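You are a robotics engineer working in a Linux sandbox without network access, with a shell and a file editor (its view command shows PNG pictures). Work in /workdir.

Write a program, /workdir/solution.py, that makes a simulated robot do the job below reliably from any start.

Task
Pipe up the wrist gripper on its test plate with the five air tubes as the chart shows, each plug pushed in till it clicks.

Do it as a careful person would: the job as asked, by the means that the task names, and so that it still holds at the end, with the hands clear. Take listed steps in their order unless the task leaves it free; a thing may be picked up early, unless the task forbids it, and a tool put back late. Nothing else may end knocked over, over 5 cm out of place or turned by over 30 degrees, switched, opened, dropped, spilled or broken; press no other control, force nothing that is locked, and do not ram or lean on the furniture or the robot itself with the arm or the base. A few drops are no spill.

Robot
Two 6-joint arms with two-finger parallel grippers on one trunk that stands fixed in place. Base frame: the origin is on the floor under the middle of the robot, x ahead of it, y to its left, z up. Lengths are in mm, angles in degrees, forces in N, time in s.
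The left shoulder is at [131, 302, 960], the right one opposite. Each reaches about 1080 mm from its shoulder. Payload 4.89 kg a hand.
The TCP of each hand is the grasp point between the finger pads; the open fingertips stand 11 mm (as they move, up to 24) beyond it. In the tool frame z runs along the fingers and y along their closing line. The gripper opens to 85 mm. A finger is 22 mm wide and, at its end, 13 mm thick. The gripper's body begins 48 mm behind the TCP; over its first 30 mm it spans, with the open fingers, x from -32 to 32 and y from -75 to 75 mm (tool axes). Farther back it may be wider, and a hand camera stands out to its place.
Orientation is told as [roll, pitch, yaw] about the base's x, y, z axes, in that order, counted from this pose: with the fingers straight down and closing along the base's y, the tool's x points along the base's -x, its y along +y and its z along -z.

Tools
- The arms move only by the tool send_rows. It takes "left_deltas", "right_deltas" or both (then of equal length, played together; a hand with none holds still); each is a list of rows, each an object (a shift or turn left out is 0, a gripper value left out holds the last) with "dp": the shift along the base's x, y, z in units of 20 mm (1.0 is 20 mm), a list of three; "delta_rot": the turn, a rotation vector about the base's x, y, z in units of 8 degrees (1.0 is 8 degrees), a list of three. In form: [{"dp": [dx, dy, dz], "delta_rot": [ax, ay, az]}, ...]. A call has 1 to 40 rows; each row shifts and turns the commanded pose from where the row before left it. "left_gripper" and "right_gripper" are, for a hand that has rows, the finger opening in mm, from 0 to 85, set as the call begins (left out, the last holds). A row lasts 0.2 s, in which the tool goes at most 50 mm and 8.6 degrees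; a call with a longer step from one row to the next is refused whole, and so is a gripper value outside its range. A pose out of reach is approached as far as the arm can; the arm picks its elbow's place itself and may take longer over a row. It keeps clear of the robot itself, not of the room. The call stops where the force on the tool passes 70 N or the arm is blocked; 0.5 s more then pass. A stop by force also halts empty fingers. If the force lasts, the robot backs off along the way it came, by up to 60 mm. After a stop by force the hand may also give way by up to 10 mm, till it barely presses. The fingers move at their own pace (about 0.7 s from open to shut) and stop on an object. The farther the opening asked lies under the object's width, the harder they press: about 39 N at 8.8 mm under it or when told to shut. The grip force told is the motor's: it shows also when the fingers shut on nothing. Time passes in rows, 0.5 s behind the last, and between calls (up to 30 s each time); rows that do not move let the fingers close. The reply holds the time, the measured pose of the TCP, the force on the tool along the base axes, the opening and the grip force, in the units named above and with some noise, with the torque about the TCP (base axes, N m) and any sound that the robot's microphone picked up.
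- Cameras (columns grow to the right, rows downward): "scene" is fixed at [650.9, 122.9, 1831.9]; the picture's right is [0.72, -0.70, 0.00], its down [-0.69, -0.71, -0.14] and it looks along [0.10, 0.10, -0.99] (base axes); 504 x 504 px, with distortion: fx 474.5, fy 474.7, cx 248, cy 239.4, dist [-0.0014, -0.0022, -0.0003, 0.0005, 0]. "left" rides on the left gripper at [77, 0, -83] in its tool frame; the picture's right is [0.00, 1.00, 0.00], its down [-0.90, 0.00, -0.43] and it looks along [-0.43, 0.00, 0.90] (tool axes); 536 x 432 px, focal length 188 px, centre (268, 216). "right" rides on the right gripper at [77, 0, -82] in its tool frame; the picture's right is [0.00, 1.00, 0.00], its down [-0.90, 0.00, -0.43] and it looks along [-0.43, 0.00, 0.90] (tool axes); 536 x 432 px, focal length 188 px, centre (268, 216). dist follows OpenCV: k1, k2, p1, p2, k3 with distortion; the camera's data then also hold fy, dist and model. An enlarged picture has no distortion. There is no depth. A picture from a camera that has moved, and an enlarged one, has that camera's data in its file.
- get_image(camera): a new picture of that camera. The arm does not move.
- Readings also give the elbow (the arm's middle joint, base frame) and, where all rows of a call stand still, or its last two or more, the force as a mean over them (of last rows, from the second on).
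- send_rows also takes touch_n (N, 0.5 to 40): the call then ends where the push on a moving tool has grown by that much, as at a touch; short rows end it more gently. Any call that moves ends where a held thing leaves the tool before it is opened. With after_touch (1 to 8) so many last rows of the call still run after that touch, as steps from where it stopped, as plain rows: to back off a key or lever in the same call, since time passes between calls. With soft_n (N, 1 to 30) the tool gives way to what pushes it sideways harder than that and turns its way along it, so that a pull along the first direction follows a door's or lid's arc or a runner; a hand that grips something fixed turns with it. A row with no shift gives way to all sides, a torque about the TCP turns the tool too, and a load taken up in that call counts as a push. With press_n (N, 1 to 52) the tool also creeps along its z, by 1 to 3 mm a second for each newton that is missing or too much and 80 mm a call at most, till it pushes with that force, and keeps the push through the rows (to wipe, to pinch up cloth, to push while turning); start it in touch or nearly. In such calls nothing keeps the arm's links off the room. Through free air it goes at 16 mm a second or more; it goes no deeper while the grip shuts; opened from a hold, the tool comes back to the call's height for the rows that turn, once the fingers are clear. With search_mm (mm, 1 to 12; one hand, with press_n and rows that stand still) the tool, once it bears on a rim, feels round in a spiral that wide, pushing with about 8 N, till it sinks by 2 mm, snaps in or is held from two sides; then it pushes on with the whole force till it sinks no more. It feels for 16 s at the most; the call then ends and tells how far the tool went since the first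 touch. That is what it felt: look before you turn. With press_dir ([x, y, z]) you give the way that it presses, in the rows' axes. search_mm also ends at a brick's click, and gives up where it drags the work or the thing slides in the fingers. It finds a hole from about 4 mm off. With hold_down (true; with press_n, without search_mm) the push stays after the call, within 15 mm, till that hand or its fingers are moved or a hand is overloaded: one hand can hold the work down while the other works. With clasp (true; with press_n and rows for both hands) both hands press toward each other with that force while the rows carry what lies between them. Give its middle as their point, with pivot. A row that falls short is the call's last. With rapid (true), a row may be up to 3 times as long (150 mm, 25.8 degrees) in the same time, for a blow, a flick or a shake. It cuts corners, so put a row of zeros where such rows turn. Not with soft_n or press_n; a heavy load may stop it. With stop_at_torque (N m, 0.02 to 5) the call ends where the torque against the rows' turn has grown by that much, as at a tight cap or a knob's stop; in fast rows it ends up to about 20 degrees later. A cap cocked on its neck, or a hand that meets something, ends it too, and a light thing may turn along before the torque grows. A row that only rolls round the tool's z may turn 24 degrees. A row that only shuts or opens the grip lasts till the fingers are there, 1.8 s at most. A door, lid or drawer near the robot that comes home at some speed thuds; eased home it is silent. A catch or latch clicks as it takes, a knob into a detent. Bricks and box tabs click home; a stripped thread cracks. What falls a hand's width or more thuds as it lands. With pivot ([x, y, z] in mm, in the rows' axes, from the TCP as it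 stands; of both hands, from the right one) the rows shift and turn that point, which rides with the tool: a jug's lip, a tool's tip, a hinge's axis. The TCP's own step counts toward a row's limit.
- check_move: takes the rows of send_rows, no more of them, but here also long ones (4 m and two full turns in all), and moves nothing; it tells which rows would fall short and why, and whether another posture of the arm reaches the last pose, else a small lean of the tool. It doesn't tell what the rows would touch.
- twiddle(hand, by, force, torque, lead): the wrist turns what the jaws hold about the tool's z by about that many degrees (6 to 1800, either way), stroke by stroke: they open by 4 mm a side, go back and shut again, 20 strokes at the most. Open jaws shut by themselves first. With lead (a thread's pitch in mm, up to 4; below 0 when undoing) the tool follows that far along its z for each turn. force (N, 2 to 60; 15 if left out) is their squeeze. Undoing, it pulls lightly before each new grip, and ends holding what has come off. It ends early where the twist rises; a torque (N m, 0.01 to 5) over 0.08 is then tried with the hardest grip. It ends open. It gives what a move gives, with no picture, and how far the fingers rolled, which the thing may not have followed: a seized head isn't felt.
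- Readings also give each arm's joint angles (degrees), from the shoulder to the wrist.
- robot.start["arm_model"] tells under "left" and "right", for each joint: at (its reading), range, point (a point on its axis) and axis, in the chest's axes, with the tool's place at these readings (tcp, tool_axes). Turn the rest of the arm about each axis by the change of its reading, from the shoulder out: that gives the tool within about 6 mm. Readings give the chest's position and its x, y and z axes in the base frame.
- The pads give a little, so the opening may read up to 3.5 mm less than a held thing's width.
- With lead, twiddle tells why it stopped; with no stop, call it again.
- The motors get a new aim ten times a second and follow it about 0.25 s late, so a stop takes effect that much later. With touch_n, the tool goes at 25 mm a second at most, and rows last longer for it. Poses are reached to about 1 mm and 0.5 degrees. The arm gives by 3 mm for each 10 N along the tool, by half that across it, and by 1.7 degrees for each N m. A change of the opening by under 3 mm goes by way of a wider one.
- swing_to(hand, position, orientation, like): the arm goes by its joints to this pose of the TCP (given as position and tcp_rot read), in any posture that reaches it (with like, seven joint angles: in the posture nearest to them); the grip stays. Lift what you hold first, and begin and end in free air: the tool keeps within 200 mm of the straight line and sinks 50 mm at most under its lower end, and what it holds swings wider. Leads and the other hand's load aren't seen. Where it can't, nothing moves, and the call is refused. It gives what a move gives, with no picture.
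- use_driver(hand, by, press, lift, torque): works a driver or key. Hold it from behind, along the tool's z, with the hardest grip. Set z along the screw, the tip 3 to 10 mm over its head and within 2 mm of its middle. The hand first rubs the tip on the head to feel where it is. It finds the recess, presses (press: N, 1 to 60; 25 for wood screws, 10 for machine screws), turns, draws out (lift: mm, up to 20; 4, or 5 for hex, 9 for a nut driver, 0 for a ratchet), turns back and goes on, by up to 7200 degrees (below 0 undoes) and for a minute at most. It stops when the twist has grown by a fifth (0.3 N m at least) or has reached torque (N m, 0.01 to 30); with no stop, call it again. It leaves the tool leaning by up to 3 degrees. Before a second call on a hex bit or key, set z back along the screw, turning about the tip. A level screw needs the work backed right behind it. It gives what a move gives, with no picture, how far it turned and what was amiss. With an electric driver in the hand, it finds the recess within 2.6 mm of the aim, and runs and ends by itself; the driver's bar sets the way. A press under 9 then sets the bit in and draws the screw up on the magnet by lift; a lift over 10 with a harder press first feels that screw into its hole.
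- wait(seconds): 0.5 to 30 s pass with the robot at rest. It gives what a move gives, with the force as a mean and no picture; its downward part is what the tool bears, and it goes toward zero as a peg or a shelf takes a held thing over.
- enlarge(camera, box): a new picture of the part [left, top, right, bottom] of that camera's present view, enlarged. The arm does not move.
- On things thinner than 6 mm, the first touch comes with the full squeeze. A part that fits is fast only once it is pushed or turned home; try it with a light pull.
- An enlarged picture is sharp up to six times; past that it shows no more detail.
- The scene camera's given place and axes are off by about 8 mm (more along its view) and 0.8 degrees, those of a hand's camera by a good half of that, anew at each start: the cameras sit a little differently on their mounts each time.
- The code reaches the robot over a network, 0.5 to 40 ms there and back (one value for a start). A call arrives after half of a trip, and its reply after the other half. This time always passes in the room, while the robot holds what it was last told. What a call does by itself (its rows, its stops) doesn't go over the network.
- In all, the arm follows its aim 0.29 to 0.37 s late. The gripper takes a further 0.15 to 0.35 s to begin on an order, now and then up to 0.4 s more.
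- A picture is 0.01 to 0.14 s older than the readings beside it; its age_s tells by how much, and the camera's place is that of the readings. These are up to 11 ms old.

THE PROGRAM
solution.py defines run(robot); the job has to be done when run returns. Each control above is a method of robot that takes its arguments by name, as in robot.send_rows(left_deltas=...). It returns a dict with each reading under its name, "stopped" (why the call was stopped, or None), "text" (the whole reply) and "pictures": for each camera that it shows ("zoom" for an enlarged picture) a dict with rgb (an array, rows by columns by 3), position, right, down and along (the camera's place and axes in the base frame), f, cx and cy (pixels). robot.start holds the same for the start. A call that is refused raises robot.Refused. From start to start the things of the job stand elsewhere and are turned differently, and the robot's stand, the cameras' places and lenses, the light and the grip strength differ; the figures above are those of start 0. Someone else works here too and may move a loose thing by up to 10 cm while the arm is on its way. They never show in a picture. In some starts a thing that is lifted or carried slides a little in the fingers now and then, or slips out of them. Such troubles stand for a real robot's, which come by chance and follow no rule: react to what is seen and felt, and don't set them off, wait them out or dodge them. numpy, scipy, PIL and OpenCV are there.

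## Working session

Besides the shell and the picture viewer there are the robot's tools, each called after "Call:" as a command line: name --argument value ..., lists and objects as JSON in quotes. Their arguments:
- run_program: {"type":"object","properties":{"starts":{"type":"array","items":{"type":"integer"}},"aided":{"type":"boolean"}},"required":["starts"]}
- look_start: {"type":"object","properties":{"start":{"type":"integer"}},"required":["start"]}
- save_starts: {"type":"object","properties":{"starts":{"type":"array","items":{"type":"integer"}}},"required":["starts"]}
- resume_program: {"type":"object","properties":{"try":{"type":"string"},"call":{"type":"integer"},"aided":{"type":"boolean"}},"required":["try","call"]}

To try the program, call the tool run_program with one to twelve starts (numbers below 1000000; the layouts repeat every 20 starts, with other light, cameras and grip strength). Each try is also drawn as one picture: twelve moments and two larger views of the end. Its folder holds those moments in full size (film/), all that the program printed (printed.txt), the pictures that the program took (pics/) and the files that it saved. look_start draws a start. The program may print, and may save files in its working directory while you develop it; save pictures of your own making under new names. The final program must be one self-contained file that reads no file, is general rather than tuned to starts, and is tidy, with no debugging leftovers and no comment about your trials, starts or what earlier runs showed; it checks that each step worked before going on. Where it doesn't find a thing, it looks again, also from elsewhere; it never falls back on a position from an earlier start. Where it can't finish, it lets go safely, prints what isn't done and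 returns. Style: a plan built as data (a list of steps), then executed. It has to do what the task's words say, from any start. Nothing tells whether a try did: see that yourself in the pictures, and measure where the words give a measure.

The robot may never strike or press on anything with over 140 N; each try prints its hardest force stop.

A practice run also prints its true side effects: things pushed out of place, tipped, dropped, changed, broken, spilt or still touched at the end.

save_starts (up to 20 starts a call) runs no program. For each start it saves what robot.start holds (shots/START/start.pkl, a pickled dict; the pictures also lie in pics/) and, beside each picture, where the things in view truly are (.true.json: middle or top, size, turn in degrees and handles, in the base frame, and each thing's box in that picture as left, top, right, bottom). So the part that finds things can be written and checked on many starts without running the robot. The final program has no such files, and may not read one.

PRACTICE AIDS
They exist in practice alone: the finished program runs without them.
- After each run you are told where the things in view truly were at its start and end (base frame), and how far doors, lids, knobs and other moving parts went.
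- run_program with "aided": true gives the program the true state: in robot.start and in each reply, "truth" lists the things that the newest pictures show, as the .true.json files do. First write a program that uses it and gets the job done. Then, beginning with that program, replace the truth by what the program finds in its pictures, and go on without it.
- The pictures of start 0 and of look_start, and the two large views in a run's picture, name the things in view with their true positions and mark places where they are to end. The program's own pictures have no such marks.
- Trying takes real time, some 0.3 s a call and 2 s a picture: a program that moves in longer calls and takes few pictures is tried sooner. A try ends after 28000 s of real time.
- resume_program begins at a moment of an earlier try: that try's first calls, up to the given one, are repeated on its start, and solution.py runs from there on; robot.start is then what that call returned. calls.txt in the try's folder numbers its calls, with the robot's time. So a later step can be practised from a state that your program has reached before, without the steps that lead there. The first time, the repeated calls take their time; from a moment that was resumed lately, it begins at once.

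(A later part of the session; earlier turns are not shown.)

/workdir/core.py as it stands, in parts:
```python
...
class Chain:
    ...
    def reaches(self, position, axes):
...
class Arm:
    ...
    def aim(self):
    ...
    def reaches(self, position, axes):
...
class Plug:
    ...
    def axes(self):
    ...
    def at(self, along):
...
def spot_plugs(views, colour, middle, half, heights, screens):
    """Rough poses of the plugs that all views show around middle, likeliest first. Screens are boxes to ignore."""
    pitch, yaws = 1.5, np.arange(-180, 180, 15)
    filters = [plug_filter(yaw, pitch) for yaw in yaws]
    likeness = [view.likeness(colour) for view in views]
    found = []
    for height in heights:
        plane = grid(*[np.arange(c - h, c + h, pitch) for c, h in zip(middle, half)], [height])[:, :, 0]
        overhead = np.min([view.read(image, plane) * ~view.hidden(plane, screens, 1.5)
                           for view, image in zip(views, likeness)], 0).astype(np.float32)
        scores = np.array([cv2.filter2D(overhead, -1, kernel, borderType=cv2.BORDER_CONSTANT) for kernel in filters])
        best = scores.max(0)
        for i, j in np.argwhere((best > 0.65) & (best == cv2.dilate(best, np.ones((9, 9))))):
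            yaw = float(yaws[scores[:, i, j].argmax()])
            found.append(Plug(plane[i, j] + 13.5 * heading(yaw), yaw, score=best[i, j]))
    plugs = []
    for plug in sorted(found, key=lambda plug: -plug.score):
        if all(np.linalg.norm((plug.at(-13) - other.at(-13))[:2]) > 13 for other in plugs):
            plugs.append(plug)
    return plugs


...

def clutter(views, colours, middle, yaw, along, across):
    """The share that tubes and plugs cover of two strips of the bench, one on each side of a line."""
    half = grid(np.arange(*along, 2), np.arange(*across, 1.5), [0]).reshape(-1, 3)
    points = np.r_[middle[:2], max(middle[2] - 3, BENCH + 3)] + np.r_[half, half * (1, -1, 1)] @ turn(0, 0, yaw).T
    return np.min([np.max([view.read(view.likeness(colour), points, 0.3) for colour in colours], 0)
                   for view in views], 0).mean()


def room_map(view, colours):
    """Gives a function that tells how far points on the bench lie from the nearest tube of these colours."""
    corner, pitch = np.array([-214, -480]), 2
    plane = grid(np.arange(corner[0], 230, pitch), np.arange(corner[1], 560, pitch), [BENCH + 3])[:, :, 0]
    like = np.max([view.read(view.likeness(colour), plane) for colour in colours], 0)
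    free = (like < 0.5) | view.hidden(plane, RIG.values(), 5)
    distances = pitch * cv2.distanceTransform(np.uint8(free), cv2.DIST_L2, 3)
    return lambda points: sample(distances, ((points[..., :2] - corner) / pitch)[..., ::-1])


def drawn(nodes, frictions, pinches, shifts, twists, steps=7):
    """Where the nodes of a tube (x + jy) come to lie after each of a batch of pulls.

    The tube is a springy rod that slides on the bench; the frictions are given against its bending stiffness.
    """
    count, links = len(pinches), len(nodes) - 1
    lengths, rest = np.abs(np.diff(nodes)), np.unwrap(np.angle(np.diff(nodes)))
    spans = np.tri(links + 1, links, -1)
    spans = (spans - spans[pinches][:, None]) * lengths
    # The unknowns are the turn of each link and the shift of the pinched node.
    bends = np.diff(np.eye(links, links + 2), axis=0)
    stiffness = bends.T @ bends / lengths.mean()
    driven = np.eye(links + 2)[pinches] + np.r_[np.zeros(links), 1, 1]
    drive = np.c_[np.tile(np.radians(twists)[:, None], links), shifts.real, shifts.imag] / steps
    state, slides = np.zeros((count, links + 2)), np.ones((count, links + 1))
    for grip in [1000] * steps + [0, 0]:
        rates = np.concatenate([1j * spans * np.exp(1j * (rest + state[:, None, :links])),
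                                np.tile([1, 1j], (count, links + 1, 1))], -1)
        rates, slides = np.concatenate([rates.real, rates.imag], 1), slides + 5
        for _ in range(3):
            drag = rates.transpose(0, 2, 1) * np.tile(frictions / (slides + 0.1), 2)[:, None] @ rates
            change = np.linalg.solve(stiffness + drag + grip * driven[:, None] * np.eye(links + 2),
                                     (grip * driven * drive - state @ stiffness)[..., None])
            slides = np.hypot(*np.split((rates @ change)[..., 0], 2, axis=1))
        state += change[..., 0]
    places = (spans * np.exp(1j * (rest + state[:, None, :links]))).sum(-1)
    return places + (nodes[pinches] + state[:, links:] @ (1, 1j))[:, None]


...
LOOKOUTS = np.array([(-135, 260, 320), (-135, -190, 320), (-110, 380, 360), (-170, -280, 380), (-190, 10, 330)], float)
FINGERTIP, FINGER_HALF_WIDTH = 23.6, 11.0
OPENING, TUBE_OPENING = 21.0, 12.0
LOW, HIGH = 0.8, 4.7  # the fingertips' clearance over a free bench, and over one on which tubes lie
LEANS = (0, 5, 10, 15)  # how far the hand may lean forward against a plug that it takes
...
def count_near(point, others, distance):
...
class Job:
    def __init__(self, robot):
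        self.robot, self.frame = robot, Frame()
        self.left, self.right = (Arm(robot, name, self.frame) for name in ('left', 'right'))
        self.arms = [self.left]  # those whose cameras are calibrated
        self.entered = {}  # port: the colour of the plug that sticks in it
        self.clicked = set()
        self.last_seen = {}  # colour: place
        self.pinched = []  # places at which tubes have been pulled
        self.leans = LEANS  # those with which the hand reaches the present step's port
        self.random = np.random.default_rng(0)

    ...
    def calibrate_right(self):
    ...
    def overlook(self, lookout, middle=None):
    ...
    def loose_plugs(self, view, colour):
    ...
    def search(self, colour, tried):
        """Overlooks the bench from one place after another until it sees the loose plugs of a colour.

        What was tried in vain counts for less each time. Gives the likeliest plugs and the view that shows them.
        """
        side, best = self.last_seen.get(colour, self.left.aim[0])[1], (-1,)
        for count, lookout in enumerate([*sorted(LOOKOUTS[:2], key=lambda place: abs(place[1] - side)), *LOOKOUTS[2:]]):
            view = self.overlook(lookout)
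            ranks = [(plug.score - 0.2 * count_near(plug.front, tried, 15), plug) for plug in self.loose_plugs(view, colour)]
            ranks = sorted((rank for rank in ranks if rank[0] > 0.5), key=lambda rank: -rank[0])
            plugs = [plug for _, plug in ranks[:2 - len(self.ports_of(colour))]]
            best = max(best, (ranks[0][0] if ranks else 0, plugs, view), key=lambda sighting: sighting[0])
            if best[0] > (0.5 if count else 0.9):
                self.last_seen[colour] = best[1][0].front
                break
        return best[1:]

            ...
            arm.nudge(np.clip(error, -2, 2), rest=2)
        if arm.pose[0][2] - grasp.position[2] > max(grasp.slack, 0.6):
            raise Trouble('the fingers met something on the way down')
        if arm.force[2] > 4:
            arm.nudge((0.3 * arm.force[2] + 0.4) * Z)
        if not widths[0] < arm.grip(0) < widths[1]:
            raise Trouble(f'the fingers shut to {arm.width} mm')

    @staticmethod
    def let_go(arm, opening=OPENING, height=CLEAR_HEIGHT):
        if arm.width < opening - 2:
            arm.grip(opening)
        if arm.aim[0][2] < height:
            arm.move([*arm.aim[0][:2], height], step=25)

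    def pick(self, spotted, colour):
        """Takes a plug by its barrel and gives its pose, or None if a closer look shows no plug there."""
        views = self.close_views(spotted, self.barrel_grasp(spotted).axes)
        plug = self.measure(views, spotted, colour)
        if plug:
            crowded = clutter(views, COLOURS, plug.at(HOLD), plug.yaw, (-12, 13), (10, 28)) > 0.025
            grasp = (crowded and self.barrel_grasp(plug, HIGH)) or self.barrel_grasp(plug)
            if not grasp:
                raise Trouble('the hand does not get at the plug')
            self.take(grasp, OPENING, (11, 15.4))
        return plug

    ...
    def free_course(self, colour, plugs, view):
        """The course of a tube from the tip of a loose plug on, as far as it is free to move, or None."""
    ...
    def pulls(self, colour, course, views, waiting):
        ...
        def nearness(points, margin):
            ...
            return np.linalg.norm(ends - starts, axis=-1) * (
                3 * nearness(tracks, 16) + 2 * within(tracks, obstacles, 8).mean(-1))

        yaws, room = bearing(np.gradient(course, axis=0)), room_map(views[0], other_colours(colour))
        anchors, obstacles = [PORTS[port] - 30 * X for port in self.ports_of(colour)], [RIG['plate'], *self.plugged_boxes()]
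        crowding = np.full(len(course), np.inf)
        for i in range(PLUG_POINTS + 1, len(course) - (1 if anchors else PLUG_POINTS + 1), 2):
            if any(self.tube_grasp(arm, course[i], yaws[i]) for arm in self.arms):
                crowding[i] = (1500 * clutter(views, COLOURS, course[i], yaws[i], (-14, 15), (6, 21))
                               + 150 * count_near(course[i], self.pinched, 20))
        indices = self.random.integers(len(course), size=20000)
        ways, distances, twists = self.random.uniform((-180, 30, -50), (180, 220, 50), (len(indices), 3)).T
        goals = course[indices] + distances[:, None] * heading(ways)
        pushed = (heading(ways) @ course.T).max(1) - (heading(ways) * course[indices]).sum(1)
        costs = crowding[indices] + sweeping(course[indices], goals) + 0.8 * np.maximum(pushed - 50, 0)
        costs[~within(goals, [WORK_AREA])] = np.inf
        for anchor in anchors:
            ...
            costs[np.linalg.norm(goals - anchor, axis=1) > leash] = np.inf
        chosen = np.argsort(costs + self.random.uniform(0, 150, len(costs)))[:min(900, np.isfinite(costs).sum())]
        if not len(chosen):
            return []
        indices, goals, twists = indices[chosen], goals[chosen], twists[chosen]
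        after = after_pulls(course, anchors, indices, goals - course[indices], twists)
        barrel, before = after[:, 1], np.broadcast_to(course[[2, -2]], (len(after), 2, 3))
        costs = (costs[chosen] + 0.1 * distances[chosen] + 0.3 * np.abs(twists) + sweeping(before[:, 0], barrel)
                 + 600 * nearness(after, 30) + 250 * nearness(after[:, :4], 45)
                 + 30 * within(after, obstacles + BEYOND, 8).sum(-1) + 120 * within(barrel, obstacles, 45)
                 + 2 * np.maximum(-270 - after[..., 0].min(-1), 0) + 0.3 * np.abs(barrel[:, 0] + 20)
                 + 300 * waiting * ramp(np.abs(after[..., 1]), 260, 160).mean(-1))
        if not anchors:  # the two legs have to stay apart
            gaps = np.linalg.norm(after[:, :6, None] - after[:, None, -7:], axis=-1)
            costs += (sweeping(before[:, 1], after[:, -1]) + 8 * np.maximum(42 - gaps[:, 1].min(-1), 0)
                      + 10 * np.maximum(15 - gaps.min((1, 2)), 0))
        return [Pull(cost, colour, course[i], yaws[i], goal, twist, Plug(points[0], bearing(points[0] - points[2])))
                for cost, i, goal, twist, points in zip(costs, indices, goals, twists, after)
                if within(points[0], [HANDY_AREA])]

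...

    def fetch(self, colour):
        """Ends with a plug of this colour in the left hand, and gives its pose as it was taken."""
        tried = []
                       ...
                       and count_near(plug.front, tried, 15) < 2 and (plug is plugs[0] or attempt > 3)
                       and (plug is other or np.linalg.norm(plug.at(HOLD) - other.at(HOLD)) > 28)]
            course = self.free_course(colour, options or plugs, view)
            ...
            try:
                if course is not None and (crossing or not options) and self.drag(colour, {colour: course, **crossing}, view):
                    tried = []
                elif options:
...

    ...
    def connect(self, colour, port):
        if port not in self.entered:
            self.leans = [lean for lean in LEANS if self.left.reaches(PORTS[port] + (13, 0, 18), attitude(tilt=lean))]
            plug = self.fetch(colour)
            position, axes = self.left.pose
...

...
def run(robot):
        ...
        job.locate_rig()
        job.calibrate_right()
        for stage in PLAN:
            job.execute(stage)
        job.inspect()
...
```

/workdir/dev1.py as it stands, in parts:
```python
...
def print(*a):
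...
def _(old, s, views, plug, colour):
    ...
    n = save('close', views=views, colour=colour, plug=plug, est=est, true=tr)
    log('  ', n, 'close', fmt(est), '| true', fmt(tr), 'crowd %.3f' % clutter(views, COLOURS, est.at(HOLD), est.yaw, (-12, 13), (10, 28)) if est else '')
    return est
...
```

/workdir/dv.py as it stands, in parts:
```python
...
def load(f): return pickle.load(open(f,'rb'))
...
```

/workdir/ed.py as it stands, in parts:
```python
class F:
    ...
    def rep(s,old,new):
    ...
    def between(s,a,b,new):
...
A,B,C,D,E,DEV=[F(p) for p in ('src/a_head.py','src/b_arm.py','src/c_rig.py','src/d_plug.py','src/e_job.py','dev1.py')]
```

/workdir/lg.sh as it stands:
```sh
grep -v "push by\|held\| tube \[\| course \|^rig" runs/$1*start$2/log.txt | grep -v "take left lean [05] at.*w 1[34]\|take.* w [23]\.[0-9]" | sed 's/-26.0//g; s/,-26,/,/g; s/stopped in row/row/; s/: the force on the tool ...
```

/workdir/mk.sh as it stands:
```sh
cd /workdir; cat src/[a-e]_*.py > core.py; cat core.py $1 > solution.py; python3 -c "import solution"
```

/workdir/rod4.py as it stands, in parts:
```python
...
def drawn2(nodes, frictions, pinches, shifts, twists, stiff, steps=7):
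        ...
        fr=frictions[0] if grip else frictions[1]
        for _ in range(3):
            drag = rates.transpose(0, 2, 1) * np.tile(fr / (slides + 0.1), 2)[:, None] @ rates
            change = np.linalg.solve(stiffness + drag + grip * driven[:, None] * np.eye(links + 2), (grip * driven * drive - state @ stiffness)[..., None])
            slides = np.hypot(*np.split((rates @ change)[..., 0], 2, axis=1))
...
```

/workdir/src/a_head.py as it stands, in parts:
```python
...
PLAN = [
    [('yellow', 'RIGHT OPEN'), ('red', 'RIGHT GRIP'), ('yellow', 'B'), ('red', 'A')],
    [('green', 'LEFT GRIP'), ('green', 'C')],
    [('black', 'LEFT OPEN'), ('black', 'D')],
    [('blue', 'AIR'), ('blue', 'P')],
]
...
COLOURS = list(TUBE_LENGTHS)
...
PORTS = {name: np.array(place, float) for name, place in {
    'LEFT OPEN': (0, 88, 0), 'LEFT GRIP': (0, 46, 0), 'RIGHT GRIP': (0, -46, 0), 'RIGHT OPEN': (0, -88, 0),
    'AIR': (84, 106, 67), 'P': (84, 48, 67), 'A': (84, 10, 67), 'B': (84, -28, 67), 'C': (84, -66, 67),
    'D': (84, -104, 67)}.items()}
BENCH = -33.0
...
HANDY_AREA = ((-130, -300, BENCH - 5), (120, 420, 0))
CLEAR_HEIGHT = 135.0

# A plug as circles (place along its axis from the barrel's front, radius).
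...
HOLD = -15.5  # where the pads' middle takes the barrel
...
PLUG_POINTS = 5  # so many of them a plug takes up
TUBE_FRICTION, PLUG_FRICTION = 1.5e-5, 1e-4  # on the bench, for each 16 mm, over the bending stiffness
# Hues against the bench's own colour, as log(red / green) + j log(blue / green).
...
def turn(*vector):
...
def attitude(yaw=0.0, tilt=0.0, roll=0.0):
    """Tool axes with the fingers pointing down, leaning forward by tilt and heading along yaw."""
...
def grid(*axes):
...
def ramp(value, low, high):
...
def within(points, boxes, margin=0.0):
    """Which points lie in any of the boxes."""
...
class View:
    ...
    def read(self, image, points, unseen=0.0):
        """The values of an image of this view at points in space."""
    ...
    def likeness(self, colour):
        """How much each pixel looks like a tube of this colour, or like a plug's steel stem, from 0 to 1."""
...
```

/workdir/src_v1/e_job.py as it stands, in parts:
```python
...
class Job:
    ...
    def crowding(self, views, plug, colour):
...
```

```bash
cd /workdir && cat > e1.py <<'EOF'
from ed import *
A.rep("TUBE_FRICTION, PLUG_FRICTION = 1.5e-5, 1e-4","TUBE_FRICTION, PLUG_FRICTION = 1e-5, 3e-5")
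A.rep("CLEAR_HEIGHT = 135.0\n","LANE = ((-150, -128, BENCH - 5), (0, 128, 100))  # in front of the rig, where the tubes will hang\nCLEAR_HEIGHT = 135.0\n")
D.rep("""        best = scores.max(0)
""","""        solid = cv2.dilate(cv2.blur(cv2.erode(overhead, np.ones((4, 4))), (5, 5)), np.ones((5, 5)))
        best = scores.max(0) - 0.3 * ramp(solid, 0.5, 0.2)  # two tubes side by side are no barrel
""")
D.between("def clutter(","def room_map",'''def clutter(views, middle, yaw, along, across, merge):
    """The share that tubes and plugs cover of two strips of the bench, one on each side of a line."""
    half = grid(np.arange(*along, 2), np.arange(*across, 1.5), [0]).reshape(-1, 3)
    points = np.r_[middle[:2], max(middle[2] - 3, BENCH + 3)] + np.r_[half, half * (1, -1, 1)] @ turn(0, 0, yaw).T
    return merge([np.max([view.read(view.likeness(colour), points, 0.3) for colour in COLOURS], 0)
                  for view in views], 0).mean()


''')
D.rep("""    stiffness = bends.T @ bends / lengths.mean()
""","""    stiffness = bends.T * np.where(np.abs(np.diff(rest)) > 0.45, 0.3, 1) @ bends / lengths.mean()  # a kink is softer
    lifted = np.abs(np.arange(links + 1) - pinches[:, None]) < 7
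""")
D.rep("""        for _ in range(3):
            drag = rates.transpose(0, 2, 1) * np.tile(frictions / (slides + 0.1), 2)[:, None] @ rates
""","""        rubbing = frictions * ~(lifted & (grip > 0))
        for _ in range(3):
            drag = rates.transpose(0, 2, 1) * np.tile(rubbing / (slides + 0.1), 2)[:, None] @ rates
""")
E.rep("clutter(views, COLOURS, plug.at(HOLD), plug.yaw, (-12, 13), (10, 28))","clutter(views, plug.at(HOLD), plug.yaw, (-12, 13), (10, 28), np.min)")
DEV.rep("clutter(views, COLOURS, est.at(HOLD), est.yaw, (-12, 13), (10, 28))","clutter(views, est.at(HOLD), est.yaw, (-12, 13), (10, 28), np.min)")
E.rep("1500 * clutter(views, COLOURS, course[i], yaws[i], (-14, 15), (6, 21))","2000 * clutter(views, course[i], yaws[i], (-14, 15), (6, 21), np.mean)")
E.rep("OPENING, TUBE_OPENING = 21.0, 12.0","OPENING, TUBE_OPENING = 20.0, 12.0")
E.rep("np.linalg.norm(plug.at(HOLD) - other.at(HOLD)) > 28","np.linalg.norm(plug.at(HOLD) - other.at(HOLD)) > 25")
E.rep("""        self.leans = LEANS  # those with which the hand reaches the present step's port
""","""        self.mouth = np.zeros(3)  # of the present step's port
        self.leans = LEANS  # those with which the hand reaches it
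""")
E.rep("""            self.leans = [lean for lean in LEANS if self.left.reaches(PORTS[port] + (13, 0, 18), attitude(tilt=lean))]
""","""            self.mouth = PORTS[port]
            self.leans = [lean for lean in LEANS if self.left.reaches(self.mouth + (13, 0, 18), attitude(tilt=lean))]
""")
E.between("    @staticmethod\n    def inner_first","    def fetch",'''    def clear_lane(self, colours):
        """Pulls these tubes aside if they lie where others are to be plugged in first."""
        for _ in range(4):
            view = self.overlook(LOOKOUTS[1], LOOKOUTS[1][1] + 40)
            courses = {}
            for colour in colours:
                plugs = [plug for plug in self.loose_plugs(view, colour) if plug.score > 0.8][:2]
                if plugs:
                    self.last_seen[colour] = plugs[0].front
                if any(within(plug.at(HOLD), [LANE]) for plug in plugs):
                    courses[colour] = self.free_course(colour, plugs, view)
            try:
                if not courses or not self.drag(None, courses, view):
                    return
            except Trouble as trouble:
                print(f'Clearing the bench in front of the rig: {trouble}.')

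    def inner_first(self, plugs):
        """Of a tube's two loose plugs the one next to the port is to go in first: the other then trails outside."""
        if len(plugs) == 2:
            first, second = (plug.front for plug in plugs)
            if ((second - first) @ plugs[0].axes[:, 1]) * ((first + second) / 2 - self.mouth)[1] < 0:
                return plugs[::-1]
        return plugs

''')
E.rep("""        side, best = self.last_seen.get(colour, self.left.aim[0])[1], (-1,)
""","""        side, best = self.last_seen.get(colour, LOOKOUTS[0])[1], (-1,)
""")
E.rep("""                 + 300 * waiting * ramp(np.abs(after[..., 1]), 260, 160).mean(-1))
""","""                 + waiting * (300 * ramp(np.abs(after[..., 1]), 260, 160).mean(-1)
                              + 40 * within(after, [LANE], 25).sum(-1)))
""")
E.rep("""        job.calibrate_right()
""","""        job.calibrate_right()
        job.clear_lane({colour for stage in PLAN[1:] for colour, _ in stage})
""")
EOF
python3 e1.py && sh mk.sh dev1.py; rm -f log.txt; cat ed.py; python3 - <<'EOF'
import json,glob
t=json.load(open('/workdir/shots/6/pics/'+sorted(x.split('/')[-1] for x in glob.glob('/workdir/shots/6/pics/*scene*true*'))[0]))
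print([ (x['name']) for x in (t if isinstance(t,list) else t['things'])])
EOF
```

```text
class F:
    def __init__(s,path): s.path=path; s.s=open(path).read()
    def rep(s,old,new):
        assert s.s.count(old)==1,(s.s.count(old),old); s.s=s.s.replace(old,new); s.save()
    def between(s,a,b,new):
        i=s.s.index(a);j=s.s.index(b,i);s.s=s.s[:i]+new+s.s[j:]; s.save()
    def add(s,t): s.s=s.s.rstrip('\n')+'\n\n\n'+t.strip('\n')+'\n\n\n'; s.save()
    def save(s): open(s.path,'w').write(s.s)
A,B,C,D,E,DEV=[F(p) for p in ('src/a_head.py','src/b_arm.py','src/c_rig.py','src/d_plug.py','src/e_job.py','dev1.py')]
['blue air tube', 'blue tube plug', 'blue tube plug', 'red air tube', 'red tube plug', 'red tube plug', 'yellow air tube', 'yellow tube plug', 'yellow tube plug', 'green air tube', 'green tube plug', 'green tube plug', 'black air tube', 'black tube plug', 'black tube plug', 'star knob']
```

```bash
cd /workdir && python3 w6.py 018/21:6 018/21:12 018/21:33 018/21:37 018/20:16 018/23:3 018/23:10 018/23:32
```

```text
018/21:6 ['yellow'] ('yellow', 'left', 33, array([-59. , 206.1, -31. ]), array([-165.2,  281.7]), -8, '(-5.4,186.3,-26.0) y-15 p0.0') 6.6
018/21:12 ['yellow', 'red'] ('red', 'left', 31, array([-81.3, 380.3, -29. ]), array([-51.1, 409.1]), -6, '(-0.9,272.0,-26.0) y-23 p0.0') 7.2
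018/21:33 ['yellow'] ('yellow', 'left', 259, array([-140.7,  -79.1,  -31. ]), array([-164.8,  124.8]), -34, '(-66.2,63.2,-26.0) y-28 p0.0') 5.9
018/21:37 ['yellow'] ('yellow', 'left', 189, array([-142.8,  -81.5,  -31. ]), array([-129.6,  115.6]), -21, '(-44.3,71.9,-26.0) y-17 p0.0') 5.6
018/20:16 ['black', 'green'] ('black', 'right', 161, array([  22.9, -248. ,  -29. ]), array([-167.1, -291.6]), -11, '(89.5,-250.7,-26.0) y-4 p0.0') 7.6
018/23:3 ['red', 'yellow'] ('red', 'left', 90, array([  1. , 267.1, -31. ]), array([-51.1, 327.2]), 2, '(105.2,193.1,-26.0) y-16 p0.0') 7.3
018/23:10 ['red'] ('red', 'left', 33, array([-31.4, 276. , -31. ]), array([-158.9,  336.3]), 10, '(46.6,224.1,-26.0) y-9 p0.0') 5.6
018/23:32 ['black'] ('black', 'right', 19, array([ -50.4, -336.7,  -31. ]), array([-164.4, -263.6]), -2, '(13.7,-272.8,-26.0) y-1 p0.0') 4.1
```

View /workdir/v/a.png

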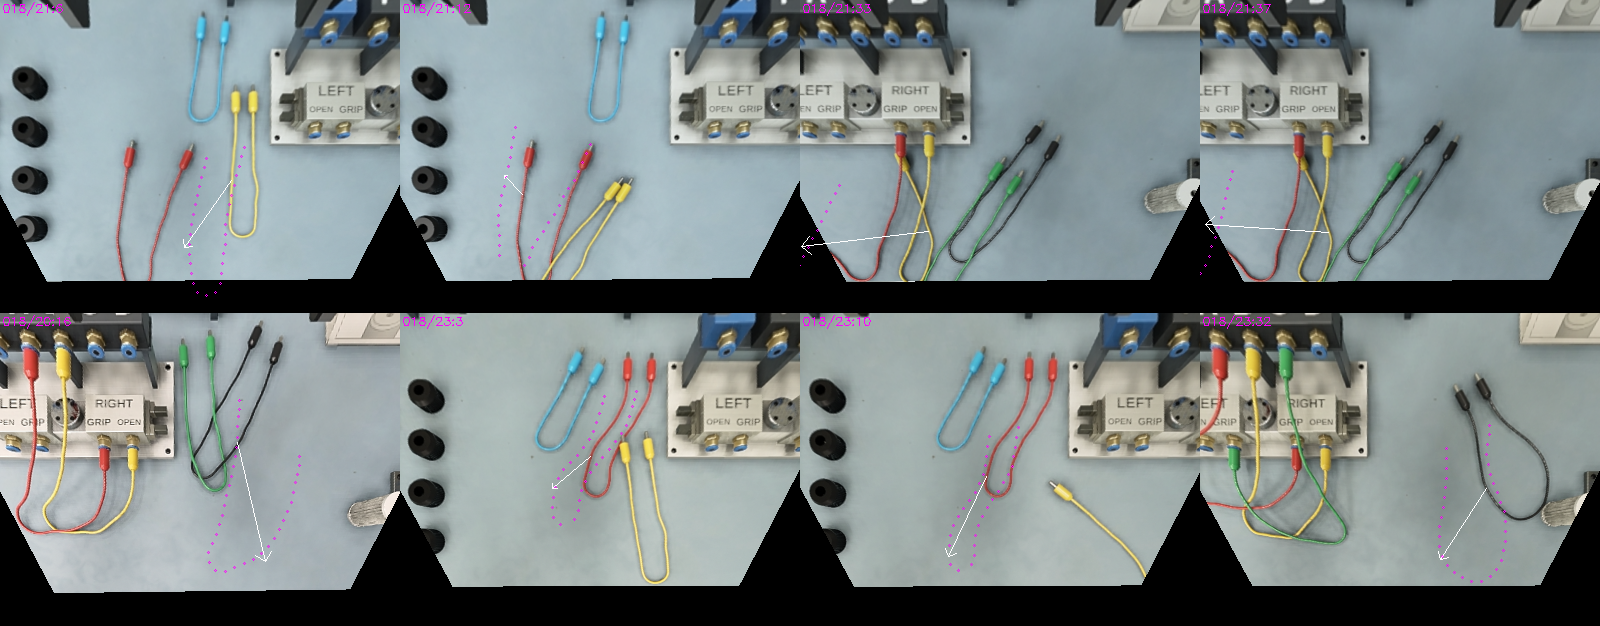

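```bash
cd /workdir && cat > e2.py <<'EOF'
from ed import *
E.rep("""                crowding[i] = (2000 * clutter(views, course[i], yaws[i], (-14, 15), (6, 21), np.mean)
                               + 150 * count_near(course[i], self.pinched, 20))
""","""                share = clutter(views, course[i], yaws[i], (-14, 15), (6, 21), np.mean)
                crowding[i] = 1500 * share + 200 * ramp(share, 0.01, 0.05) + 150 * count_near(course[i], self.pinched, 20)
""")
E.rep("""+ 600 * nearness(after, 30) + 250 * nearness(after[:, :4], 45)
""","""+ 600 * nearness(after, 30) + 250 * nearness(after[:, :4], 45) + 120 * ramp(room(after).min(-1), 20, 8)
""")
E.rep("""                if course is not None and (crossing or not options) and self.drag(colour, {colour: course, **crossing}, view):
""","""                if course is not None and (crossing or not options) and self.drag(colour, {colour: course, **crossing}, view):
""")
EOF
python3 e2.py && sh mk.sh dev1.py; rm -f log.txt; python3 w6.py 018/21:12 018/21:33 018/21:37 018/23:3
```

```text
018/21:12 ['yellow', 'red'] ('red', 'left', 29, array([-81.3, 380.3, -29. ]), array([-47., 416.]), -8, '(-1.7,270.9,-26.0) y-25 p0.0') 7.0
018/21:33 ['yellow'] ('yellow', 'left', 456, array([-202.6,  -74.2,  -29. ]), array([-84.8,  39.6]), -4, '(-44.8,52.1,-26.0) y-58 p0.0') 5.2
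018/21:37 ['yellow'] ('yellow', 'left', 247, array([-142.8,  -81.5,  -31. ]), array([-117.3,  125.7]), -37, '(-35.5,63.4,-26.0) y-23 p0.0') 5.5
018/23:3 ['red', 'yellow'] ('red', 'left', 102, array([ 29.2, 252.4, -31. ]), array([-119.1,  372.8]), -9, '(12.2,249.0,-26.0) y-16 p0.0') 7.2
```

Call:
run_program --starts '[41,26,28,31]' --aided true

```text
start 41: the program ran to its end; ended at 736 s after 430 calls; force stops 0; side effects: none; picture: runs/019_start41/film.png
truly, at the start (base frame, mm): blue air tube middle [913.0, 427.0, 743.0]; blue tube plug middle [1004.0, 435.0, 747.0], turned -97.0 degrees; blue tube plug middle [999.0, 397.0, 747.0], turned -97.0 degrees; red air tube middle [773.0, 419.0, 743.0]; red tube plug middle [888.0, 472.0, 747.0], turned -73.0 degrees; red tube plug middle [897.0, 435.0, 747.0], turned -82.0 degrees; yellow air tube middle [763.0, 366.0, 744.0]; yellow tube plug middle [887.0, 379.0, 747.0], turned -88.0 degrees; yellow tube plug middle [888.0, 352.0, 747.0], turned -90.0 degrees; green air tube middle [658.0, 48.0, 744.0]; green tube plug middle [777.0, -8.0, 747.0], turned -124.0 degrees; green tube plug middle [755.0, -37.0, 747.0], turned -122.0 degrees; black air tube middle [714.0, -4.0, 743.0]; black tube plug middle [835.0, -68.0, 747.0], turned -128.0 degrees; black tube plug middle [810.0, -97.0, 747.0], turned -120.0 degrees
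truly, at the end (base frame, mm): blue air tube middle [811.0, 253.0, 825.0]; blue tube plug middle [892.0, 228.0, 840.0], turned -90.0 degrees; blue tube plug middle [892.0, 286.0, 840.0], turned -90.0 degrees; red air tube middle [776.0, 203.0, 778.0]; red tube plug middle [892.0, 190.0, 840.0], turned -90.0 degrees; red tube plug middle [808.0, 134.0, 773.0], turned -90.0 degrees; yellow air tube middle [756.0, 169.0, 775.0]; yellow tube plug middle [892.0, 152.0, 840.0], turned -90.0 degrees; yellow tube plug middle [808.0, 92.0, 773.0], turned -90.0 degrees; green air tube middle [754.0, 115.0, 777.0]; green tube plug middle [807.0, 226.0, 773.0], turned -90.0 degrees; green tube plug middle [892.0, 114.0, 840.0], turned -90.0 degrees; black air tube middle [739.0, 141.0, 776.0]; black tube plug middle [808.0, 268.0, 773.0], turned -90.0 degrees; black tube plug middle [892.0, 76.0, 840.0], turned -90.0 degrees; star knob middle [745.0, -380.0, 887.0], turned -90.0 degrees
[457s n38] REACH left [np.float64(46.51332060913384), np.float64(-169.9730595479654), 230.0] [  47.5 -168.8  150.4]
clicked 10 heard 10 real 1364 cpu 94

start 26: the program ran to its end; ended at 733 s after 442 calls; force stops 0; side effects: none; picture: runs/019_start26/film.png
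truly, at the start (base frame, mm): blue air tube middle [885.0, 565.0, 743.0]; blue tube plug middle [975.0, 577.0, 747.0], turned -95.0 degrees; blue tube plug middle [972.0, 539.0, 747.0], turned -95.0 degrees; red air tube middle [855.0, 511.0, 743.0]; red tube plug middle [977.0, 478.0, 747.0], turned -114.0 degrees; red tube plug middle [961.0, 443.0, 747.0], turned -114.0 degrees; yellow air tube middle [718.0, 415.0, 743.0]; yellow tube plug middle [841.0, 442.0, 747.0], turned -86.0 degrees; yellow tube plug middle [843.0, 404.0, 747.0], turned -86.0 degrees; green air tube middle [635.0, 178.0, 742.0]; green tube plug middle [762.0, 148.0, 747.0], turned -112.0 degrees; green tube plug middle [748.0, 112.0, 747.0], turned -112.0 degrees; black air tube middle [895.0, -92.0, 743.0]; black tube plug middle [1015.0, -29.0, 747.0], turned -70.0 degrees; black tube plug middle [1028.0, -64.0, 747.0], turned -70.0 degrees; white element middle [725.0, -215.0, 776.0], turned -90.0 degrees
truly, at the end (base frame, mm): blue air tube middle [811.0, 303.0, 823.0]; blue tube plug middle [892.0, 278.0, 840.0], turned -91.0 degrees; blue tube plug middle [892.0, 336.0, 840.0], turned -90.0 degrees; red air tube middle [762.0, 257.0, 772.0]; red tube plug middle [892.0, 240.0, 840.0], turned -90.0 degrees; red tube plug middle [808.0, 184.0, 773.0], turned -90.0 degrees; yellow air tube middle [756.0, 218.0, 775.0]; yellow tube plug middle [892.0, 202.0, 840.0], turned -90.0 degrees; yellow tube plug middle [808.0, 142.0, 773.0], turned -90.0 degrees; green air tube middle [755.0, 178.0, 782.0]; green tube plug middle [892.0, 164.0, 840.0], turned -90.0 degrees; green tube plug middle [808.0, 276.0, 773.0], turned -90.0 degrees; black air tube middle [738.0, 193.0, 776.0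]; black tube plug middle [808.0, 318.0, 773.0], turned -90.0 degrees; black tube plug middle [892.0, 126.0, 840.0], turned -90.0 degrees; filter canister middle [745.0, -330.0, 827.0], turned -90.0 degrees
[567s n42] The black tube to D: the plug has turned too far in the fingers.
clicked 10 heard 10 real 1343 cpu 89

start 28: the program ran to its end; ended at 921 s after 543 calls; force stops 0; side effects: none; picture: runs/019_start28/film.png
truly, at the start (base frame, mm): blue air tube middle [924.0, 448.0, 744.0]; blue tube plug middle [1007.0, 469.0, 747.0], turned -78.0 degrees; blue tube plug middle [1015.0, 431.0, 747.0], turned -78.0 degrees; red air tube middle [803.0, 480.0, 743.0]; red tube plug middle [927.0, 504.0, 747.0], turned -88.0 degrees; red tube plug middle [928.0, 466.0, 747.0], turned -88.0 degrees; yellow air tube middle [783.0, 354.0, 743.0]; yellow tube plug middle [899.0, 401.0, 747.0], turned -76.0 degrees; yellow tube plug middle [908.0, 365.0, 747.0], turned -76.0 degrees; green air tube middle [864.0, 11.0, 743.0]; green tube plug middle [996.0, 17.0, 747.0], turned -104.0 degrees; green tube plug middle [987.0, -19.0, 747.0], turned -104.0 degrees; black air tube middle [805.0, -163.0, 743.0]; black tube plug middle [922.0, -95.0, 747.0], turned -68.0 degrees; black tube plug middle [937.0, -130.0, 747.0], turned -68.0 degrees; star knob middle [745.0, -380.0, 887.0], turned -90.0 degrees
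truly, at the end (base frame, mm): blue air tube middle [754.0, 136.0, 760.0]; blue tube plug middle [739.0, 216.0, 747.0], turned -165.0 degrees; blue tube plug middle [758.0, 223.0, 748.0], turned 165.0 degrees; red air tube middle [757.0, 201.0, 770.0]; red tube plug middle [892.0, 190.0, 840.0], turned -90.0 degrees; red tube plug middle [807.0, 133.0, 773.0], turned -88.0 degrees; yellow air tube middle [751.0, 148.0, 771.0]; yellow tube plug middle [892.0, 152.0, 839.0], turned -91.0 degrees; yellow tube plug middle [807.0, 92.0, 773.0], turned -90.0 degrees; green air tube middle [750.0, 122.0, 775.0]; green tube plug middle [808.0, 226.0, 773.0], turned -90.0 degrees; green tube plug middle [892.0, 114.0, 840.0], turned -90.0 degrees; black air tube middle [739.0, 142.0, 776.0]; black tube plug middle [808.0, 268.0, 773.0], turned -90.0 degrees; black tube plug middle [892.0, 76.0, 840.0], turned -90.0 degrees; star knob middle [745.0, -380.0, 887.0], turned -90.0 degrees
[732s n53] Taking the blue tube: the fingers shut to 0.0 mm.
[760s n56] Taking the blue tube: the fingers shut to 0.0 mm.
[789s n59] Taking the blue tube: the fingers shut to 0.0 mm.
[846s n65] Taking the blue tube: the fingers shut to 0.0 mm.
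[913s n73] Taking the blue tube: the fingers met something on the way down.
[915s n73] blue AIR no blue plug could be taken
ABORT
clicked 8 heard 8 real 1815 cpu 105

start 31: the program ran to its end; ended at 899 s after 540 calls; force stops 0; side effects: none; picture: runs/019_start31/film.png
truly, at the start (base frame, mm): blue air tube middle [881.0, 504.0, 743.0]; blue tube plug middle [965.0, 532.0, 747.0], turned -76.0 degrees; blue tube plug middle [974.0, 495.0, 747.0], turned -76.0 degrees; red air tube middle [776.0, 456.0, 743.0]; red tube plug middle [901.0, 479.0, 747.0], turned -89.0 degrees; red tube plug middle [900.0, 441.0, 747.0], turned -92.0 degrees; yellow air tube middle [832.0, 429.0, 744.0]; yellow tube plug middle [954.0, 401.0, 747.0], turned -111.0 degrees; yellow tube plug middle [939.0, 361.0, 747.0], turned -116.0 degrees; green air tube middle [668.0, -57.0, 743.0]; green tube plug middle [774.0, 18.0, 747.0], turned -63.0 degrees; green tube plug middle [791.0, -16.0, 747.0], turned -63.0 degrees; black air tube middle [796.0, -44.0, 743.0]; black tube plug middle [928.0, -23.0, 747.0], turned -88.0 degrees; black tube plug middle [929.0, -61.0, 747.0], turned -88.0 degrees; knurled collet nut middle [680.0, 704.0, 753.0], turned 180.0 degrees
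truly, at the end (base frame, mm): blue air tube middle [811.0, 253.0, 825.0]; blue tube plug middle [892.0, 228.0, 840.0], turned -90.0 degrees; blue tube plug middle [892.0, 286.0, 840.0], turned -90.0 degrees; red air tube middle [766.0, 212.0, 769.0]; red tube plug middle [892.0, 190.0, 840.0], turned -90.0 degrees; red tube plug middle [808.0, 134.0, 773.0], turned -90.0 degrees; yellow air tube middle [745.0, 148.0, 776.0]; yellow tube plug middle [892.0, 152.0, 840.0], turned -90.0 degrees; yellow tube plug middle [808.0, 92.0, 773.0], turned -90.0 degrees; green air tube middle [742.0, 131.0, 781.0]; green tube plug middle [808.0, 226.0, 773.0], turned -90.0 degrees; green tube plug middle [892.0, 114.0, 840.0], turned -90.0 degrees; black air tube middle [736.0, 147.0, 775.0]; black tube plug middle [808.0, 268.0, 773.0], turned -90.0 degrees; black tube plug middle [892.0, 76.0, 840.0], turned -90.0 degrees; star knob middle [745.0, -380.0, 887.0], turned -90.0 degrees
clicked 10 heard 10 real 1694 cpu 123
```

```bash
cd /workdir; sh lg.sh 019 28 150
```

```text
 1 over (118,-273,y15,s1.09) | true (114,-271,y22) (129,-306,y22)
 2 over (192,-166,y-15,s1.14) (181,-202,y-15,s1.09) | true (188,-164,y-14) (179,-200,y-14)
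 3 over | true (198,291,y12) (207,253,y12)
yellow RIGHT OPEN t 52.4 call 33
 4 over (91,224,y15,s1.14) (103,188,y15,s1.14) | true (91,223,y14) (100,187,y14)
 pull 802 yellow left cost 72 [-24.8 155. -31. ] -> [-179.9 165.3] twist -24 plug (-32,153,y-2)
 7 over (-50,163,y0,s1.09) (-27,202,y0,s1.03) | true (-29,201,y-4) (-50,162,y0)
 8 close (-50.0,162.5,) y1 p0.0 | true (-50.1,162.2,-25.8) y0 p0.0 crowd 0.002
red RIGHT GRIP t 139.9 call 85
 10 over (122,324,y0,s1.13) (122,286,y0,s1.13) | true (119,325,y2) (120,287,y2)
 11 close (119.5,286.7,) y1 p0.0 | true (119.7,286.8,-25.8) y2 p0.0 crowd 0.063
yellow B t 191.2 call 115
 13 over (-50,135,y45,s1.10) | true (-50,139,y51)
 crossing ['blue']
 pull 1619 yellow left cost 140 [-157.9 28.6 -31. ] -> [ -47.7 -145.1] twist 12 plug (-75,-133,y9)
 STOP 210.2 call 127 row 6 (left hand)
 17 over (-18,-38,y75,s0.97) (-42,-172,y-90,s0.92) (-40,-109,y90,s0.81) | true (-17,-31,y79)
 crossing ['green']
 pull 1060 yellow left cost 83 [ -24.8 -213. -31. ] -> [-161.3 -220. ] twist 2 plug (-80,-96,y67)
 STOP 266.4 call 155 row 8 (left hand)
 21 over (-29,-60,y60,s1.13) | true (-30,-61,y52)
 pull 860 yellow left cost 43 [ -78.9 -182.9 -23. ] -> [-174.9 -197.2] twist 0 plug (-112,-67,y74)
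 STOP 303.6 call 177 row 3 (left hand)
 24 over (-28,-56,y60,s1.03) | true (-29,-60,y50)
 pull 886 yellow left cost 103 [-115.2 -175.4 -31. ] -> [-176.5 -228.9] twist 35 plug (-96,-51,y50)
 27 over (-194,-80,y105,s1.01) | true (-196,-83,y112)
 28 close (-195.5,-82.3,) y112 p0.0 | true (-195.7,-82.6,-25.8) y112 p0.0 crowd 0.000
red A t 388.2 call 227
 30 over (-38,272,y60,s1.07) | true (-39,273,y64)
 31 close (-39.4,273.1,-25.4) y65 p-1.8 | true (-38.8,273.4,-25.8) y64 p0.0 crowd 0.000
green LEFT GRIP t 436.8 call 258
 33 over (192,-166,y-15,s1.14) (181,-202,y-15,s1.12) | true (188,-164,y-14) (179,-200,y-14)
 pull 277 green left cost 35 [ 12.1 -191.7 -31. ] -> [-152. -323.2] twist 14 plug (21,-201,y19)
 36 over (9,-270,y15,s1.12) (7,-213,y15,s1.07) | true (6,-211,y17) (8,-270,y12)
 37 close (5.8,-211.6,) y18 p0.0 | true (6.2,-211.3,-25.8) y17 p0.0 crowd 0.000
green C t 517.0 call 304
 39 over (-25,-202,y-60,s0.97) | true (-24,-199,y-53)
 40 close (-23.9,-198.7,) y-53 p0.0 | true (-23.7,-199.1,-25.8) y-53 p0.0 crowd 0.000
black LEFT OPEN t 562.9 call 333
 42 over (115,-275,y15,s1.10) | true (114,-271,y22) (129,-306,y22)
 pull 468 black right cost 20 [ -24.8 -323.7 -31. ] -> [-165.8 -238.1] twist -7 plug (2,-242,y-4)
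 45 over (-2,-319,y-15,s1.05) (-12,-221,y0,s1.00) | true (-16,-218,y5) (-4,-316,y-9)
 46 close (-15.8,-218.4,) y4 p0.0 | true (-15.5,-218.0,-25.8) y5 p0.0 crowd 0.000
black D t 657.8 call 385
 48 over (-55,-217,y-60,s0.94) | true (-56,-213,y-55)
 49 close (-55.1,-213.2,) y-55 p0.0 | true (-55.9,-213.3,-25.8) y-55 p0.0 crowd 0.000
blue AIR t 702.5 call 413
 51 over (-83,86,y105,s1.01) (-63,94,y75,s0.98) | true (-80,73,y-76) (-66,84,-25,y-99)
 pull 729 blue left cost 575 [-71.4 42. -13. ] -> [-68.1 229.6] twist -3 plug (-80,281,y103)
 take left lean 0 at [-72.9 41.7 -1.4] err [0.3 0.2 4.5] w 0.0 slack 12.0
!! Taking the blue tube: the fingers shut to 0.0 mm.
 54 over (-84,87,y105,s0.98) (-60,95,y75,s0.97) | true (-80,70,y-76) (-63,82,y-98)
 pull 827 blue left cost 713 [-51.4 -4.6 -3. ] -> [-169. 96.2] twist -38 plug (-118,187,y59)
 take left lean 0 at [-50.9 -4.4 8.6] err [ 0.5 0.6 -0.5] w 0.0 slack 12.0
!! Taking the blue tube: the fingers shut to 0.0 mm.
 57 over (-58,97,y75,s1.04) (-84,88,y105,s0.98) | true (-80,71,y-72) (-63,82,y-101)
 pull 811 blue left cost 1284 [-45. 0.4 -1. ] -> [-112.3 -185.2] twist 25 plug (-126,-83,y96)
 take left lean 0 at [-45. 0.4 10.6] err [-0.6 -0. 0.3] w 0.0 slack 12.0
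!! Taking the blue tube: the fingers shut to 0.0 mm.
 60 over (-57,97,y75,s1.04) (-81,87,y105,s0.97) | true (-78,71,y-70) (-61,83,y-101)
 pull 827 blue left cost 1356 [-43. 8.4 -11. ] -> [ -86.7 -177.8] twist 29 plug (-99,-80,y101)
 take left lean 0 at [-42.6 8.7 0.6] err [1.1 0.9 0.3] w 4.3 slack 12.0
 63 over (-95,56,y120,s1.02) (-61,68,y75,s0.94) | true (-86,38,y-65) (-67,45,-24,y-105)
 pull 743 blue left cost 844 [-75.8 -12. -19. ] -> [-181.5 111.8] twist 20 plug (-94,172,y68)
 take left lean 0 at [-75.3 -12. -7.4] err [-1.8 -1.5 2.2] w 0.0 slack 12.0
!! Taking the blue tube: the fingers shut to 0.0 mm.
 66 over (-88,47,y120,s1.05) (-60,58,y75,s0.93) | true (-83,39,y-63) (-64,47,-24,y-100)
 pull 728 blue left cost 1028 [-41.9 -23.5 -7. ] -> [ -84. -204.8] twist -2 plug (-126,-123,y115)
 take left lean 0 at [-42.3 -23.8 4.6] err [ 0.6 -0.5 -0.3] w 1.9 slack 12.0
 STOP 872.8 call 515 row 3 (left hand)
 69 over (-58,45,y75,s0.97) | true (-78,26,y-74) (-62,34,-24,y-105)
 70 close None | true (-57.9,48.9,-24.1) y75 p5.0 
 71 over (-86,46,y120,s0.91) (-58,52,y75,s0.80) | true (-78,26,y-74) (-62,34,-24,y-105)
 pull 724 blue left cost 1427 [-68.5 10.8 -27. ] -> [ -99.5 -115.4] twist -39 plug (-76,-78,y56)
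 STOP 909.1 call 537 row 4 (left hand)
 take left lean 0 at [-65.5 11.1 -8.9] err [-0.8 -0.2 15.5] w 11.7 slack 5.5
!! Taking the blue tube: the fingers met something on the way down.
!! blue AIR no blue plug could be taken
```

```bash
cd /workdir && python3 top2.py 019/28:4,7,10,13,17,21,24,27,30,33,39,51
```

```text
(no output)
```

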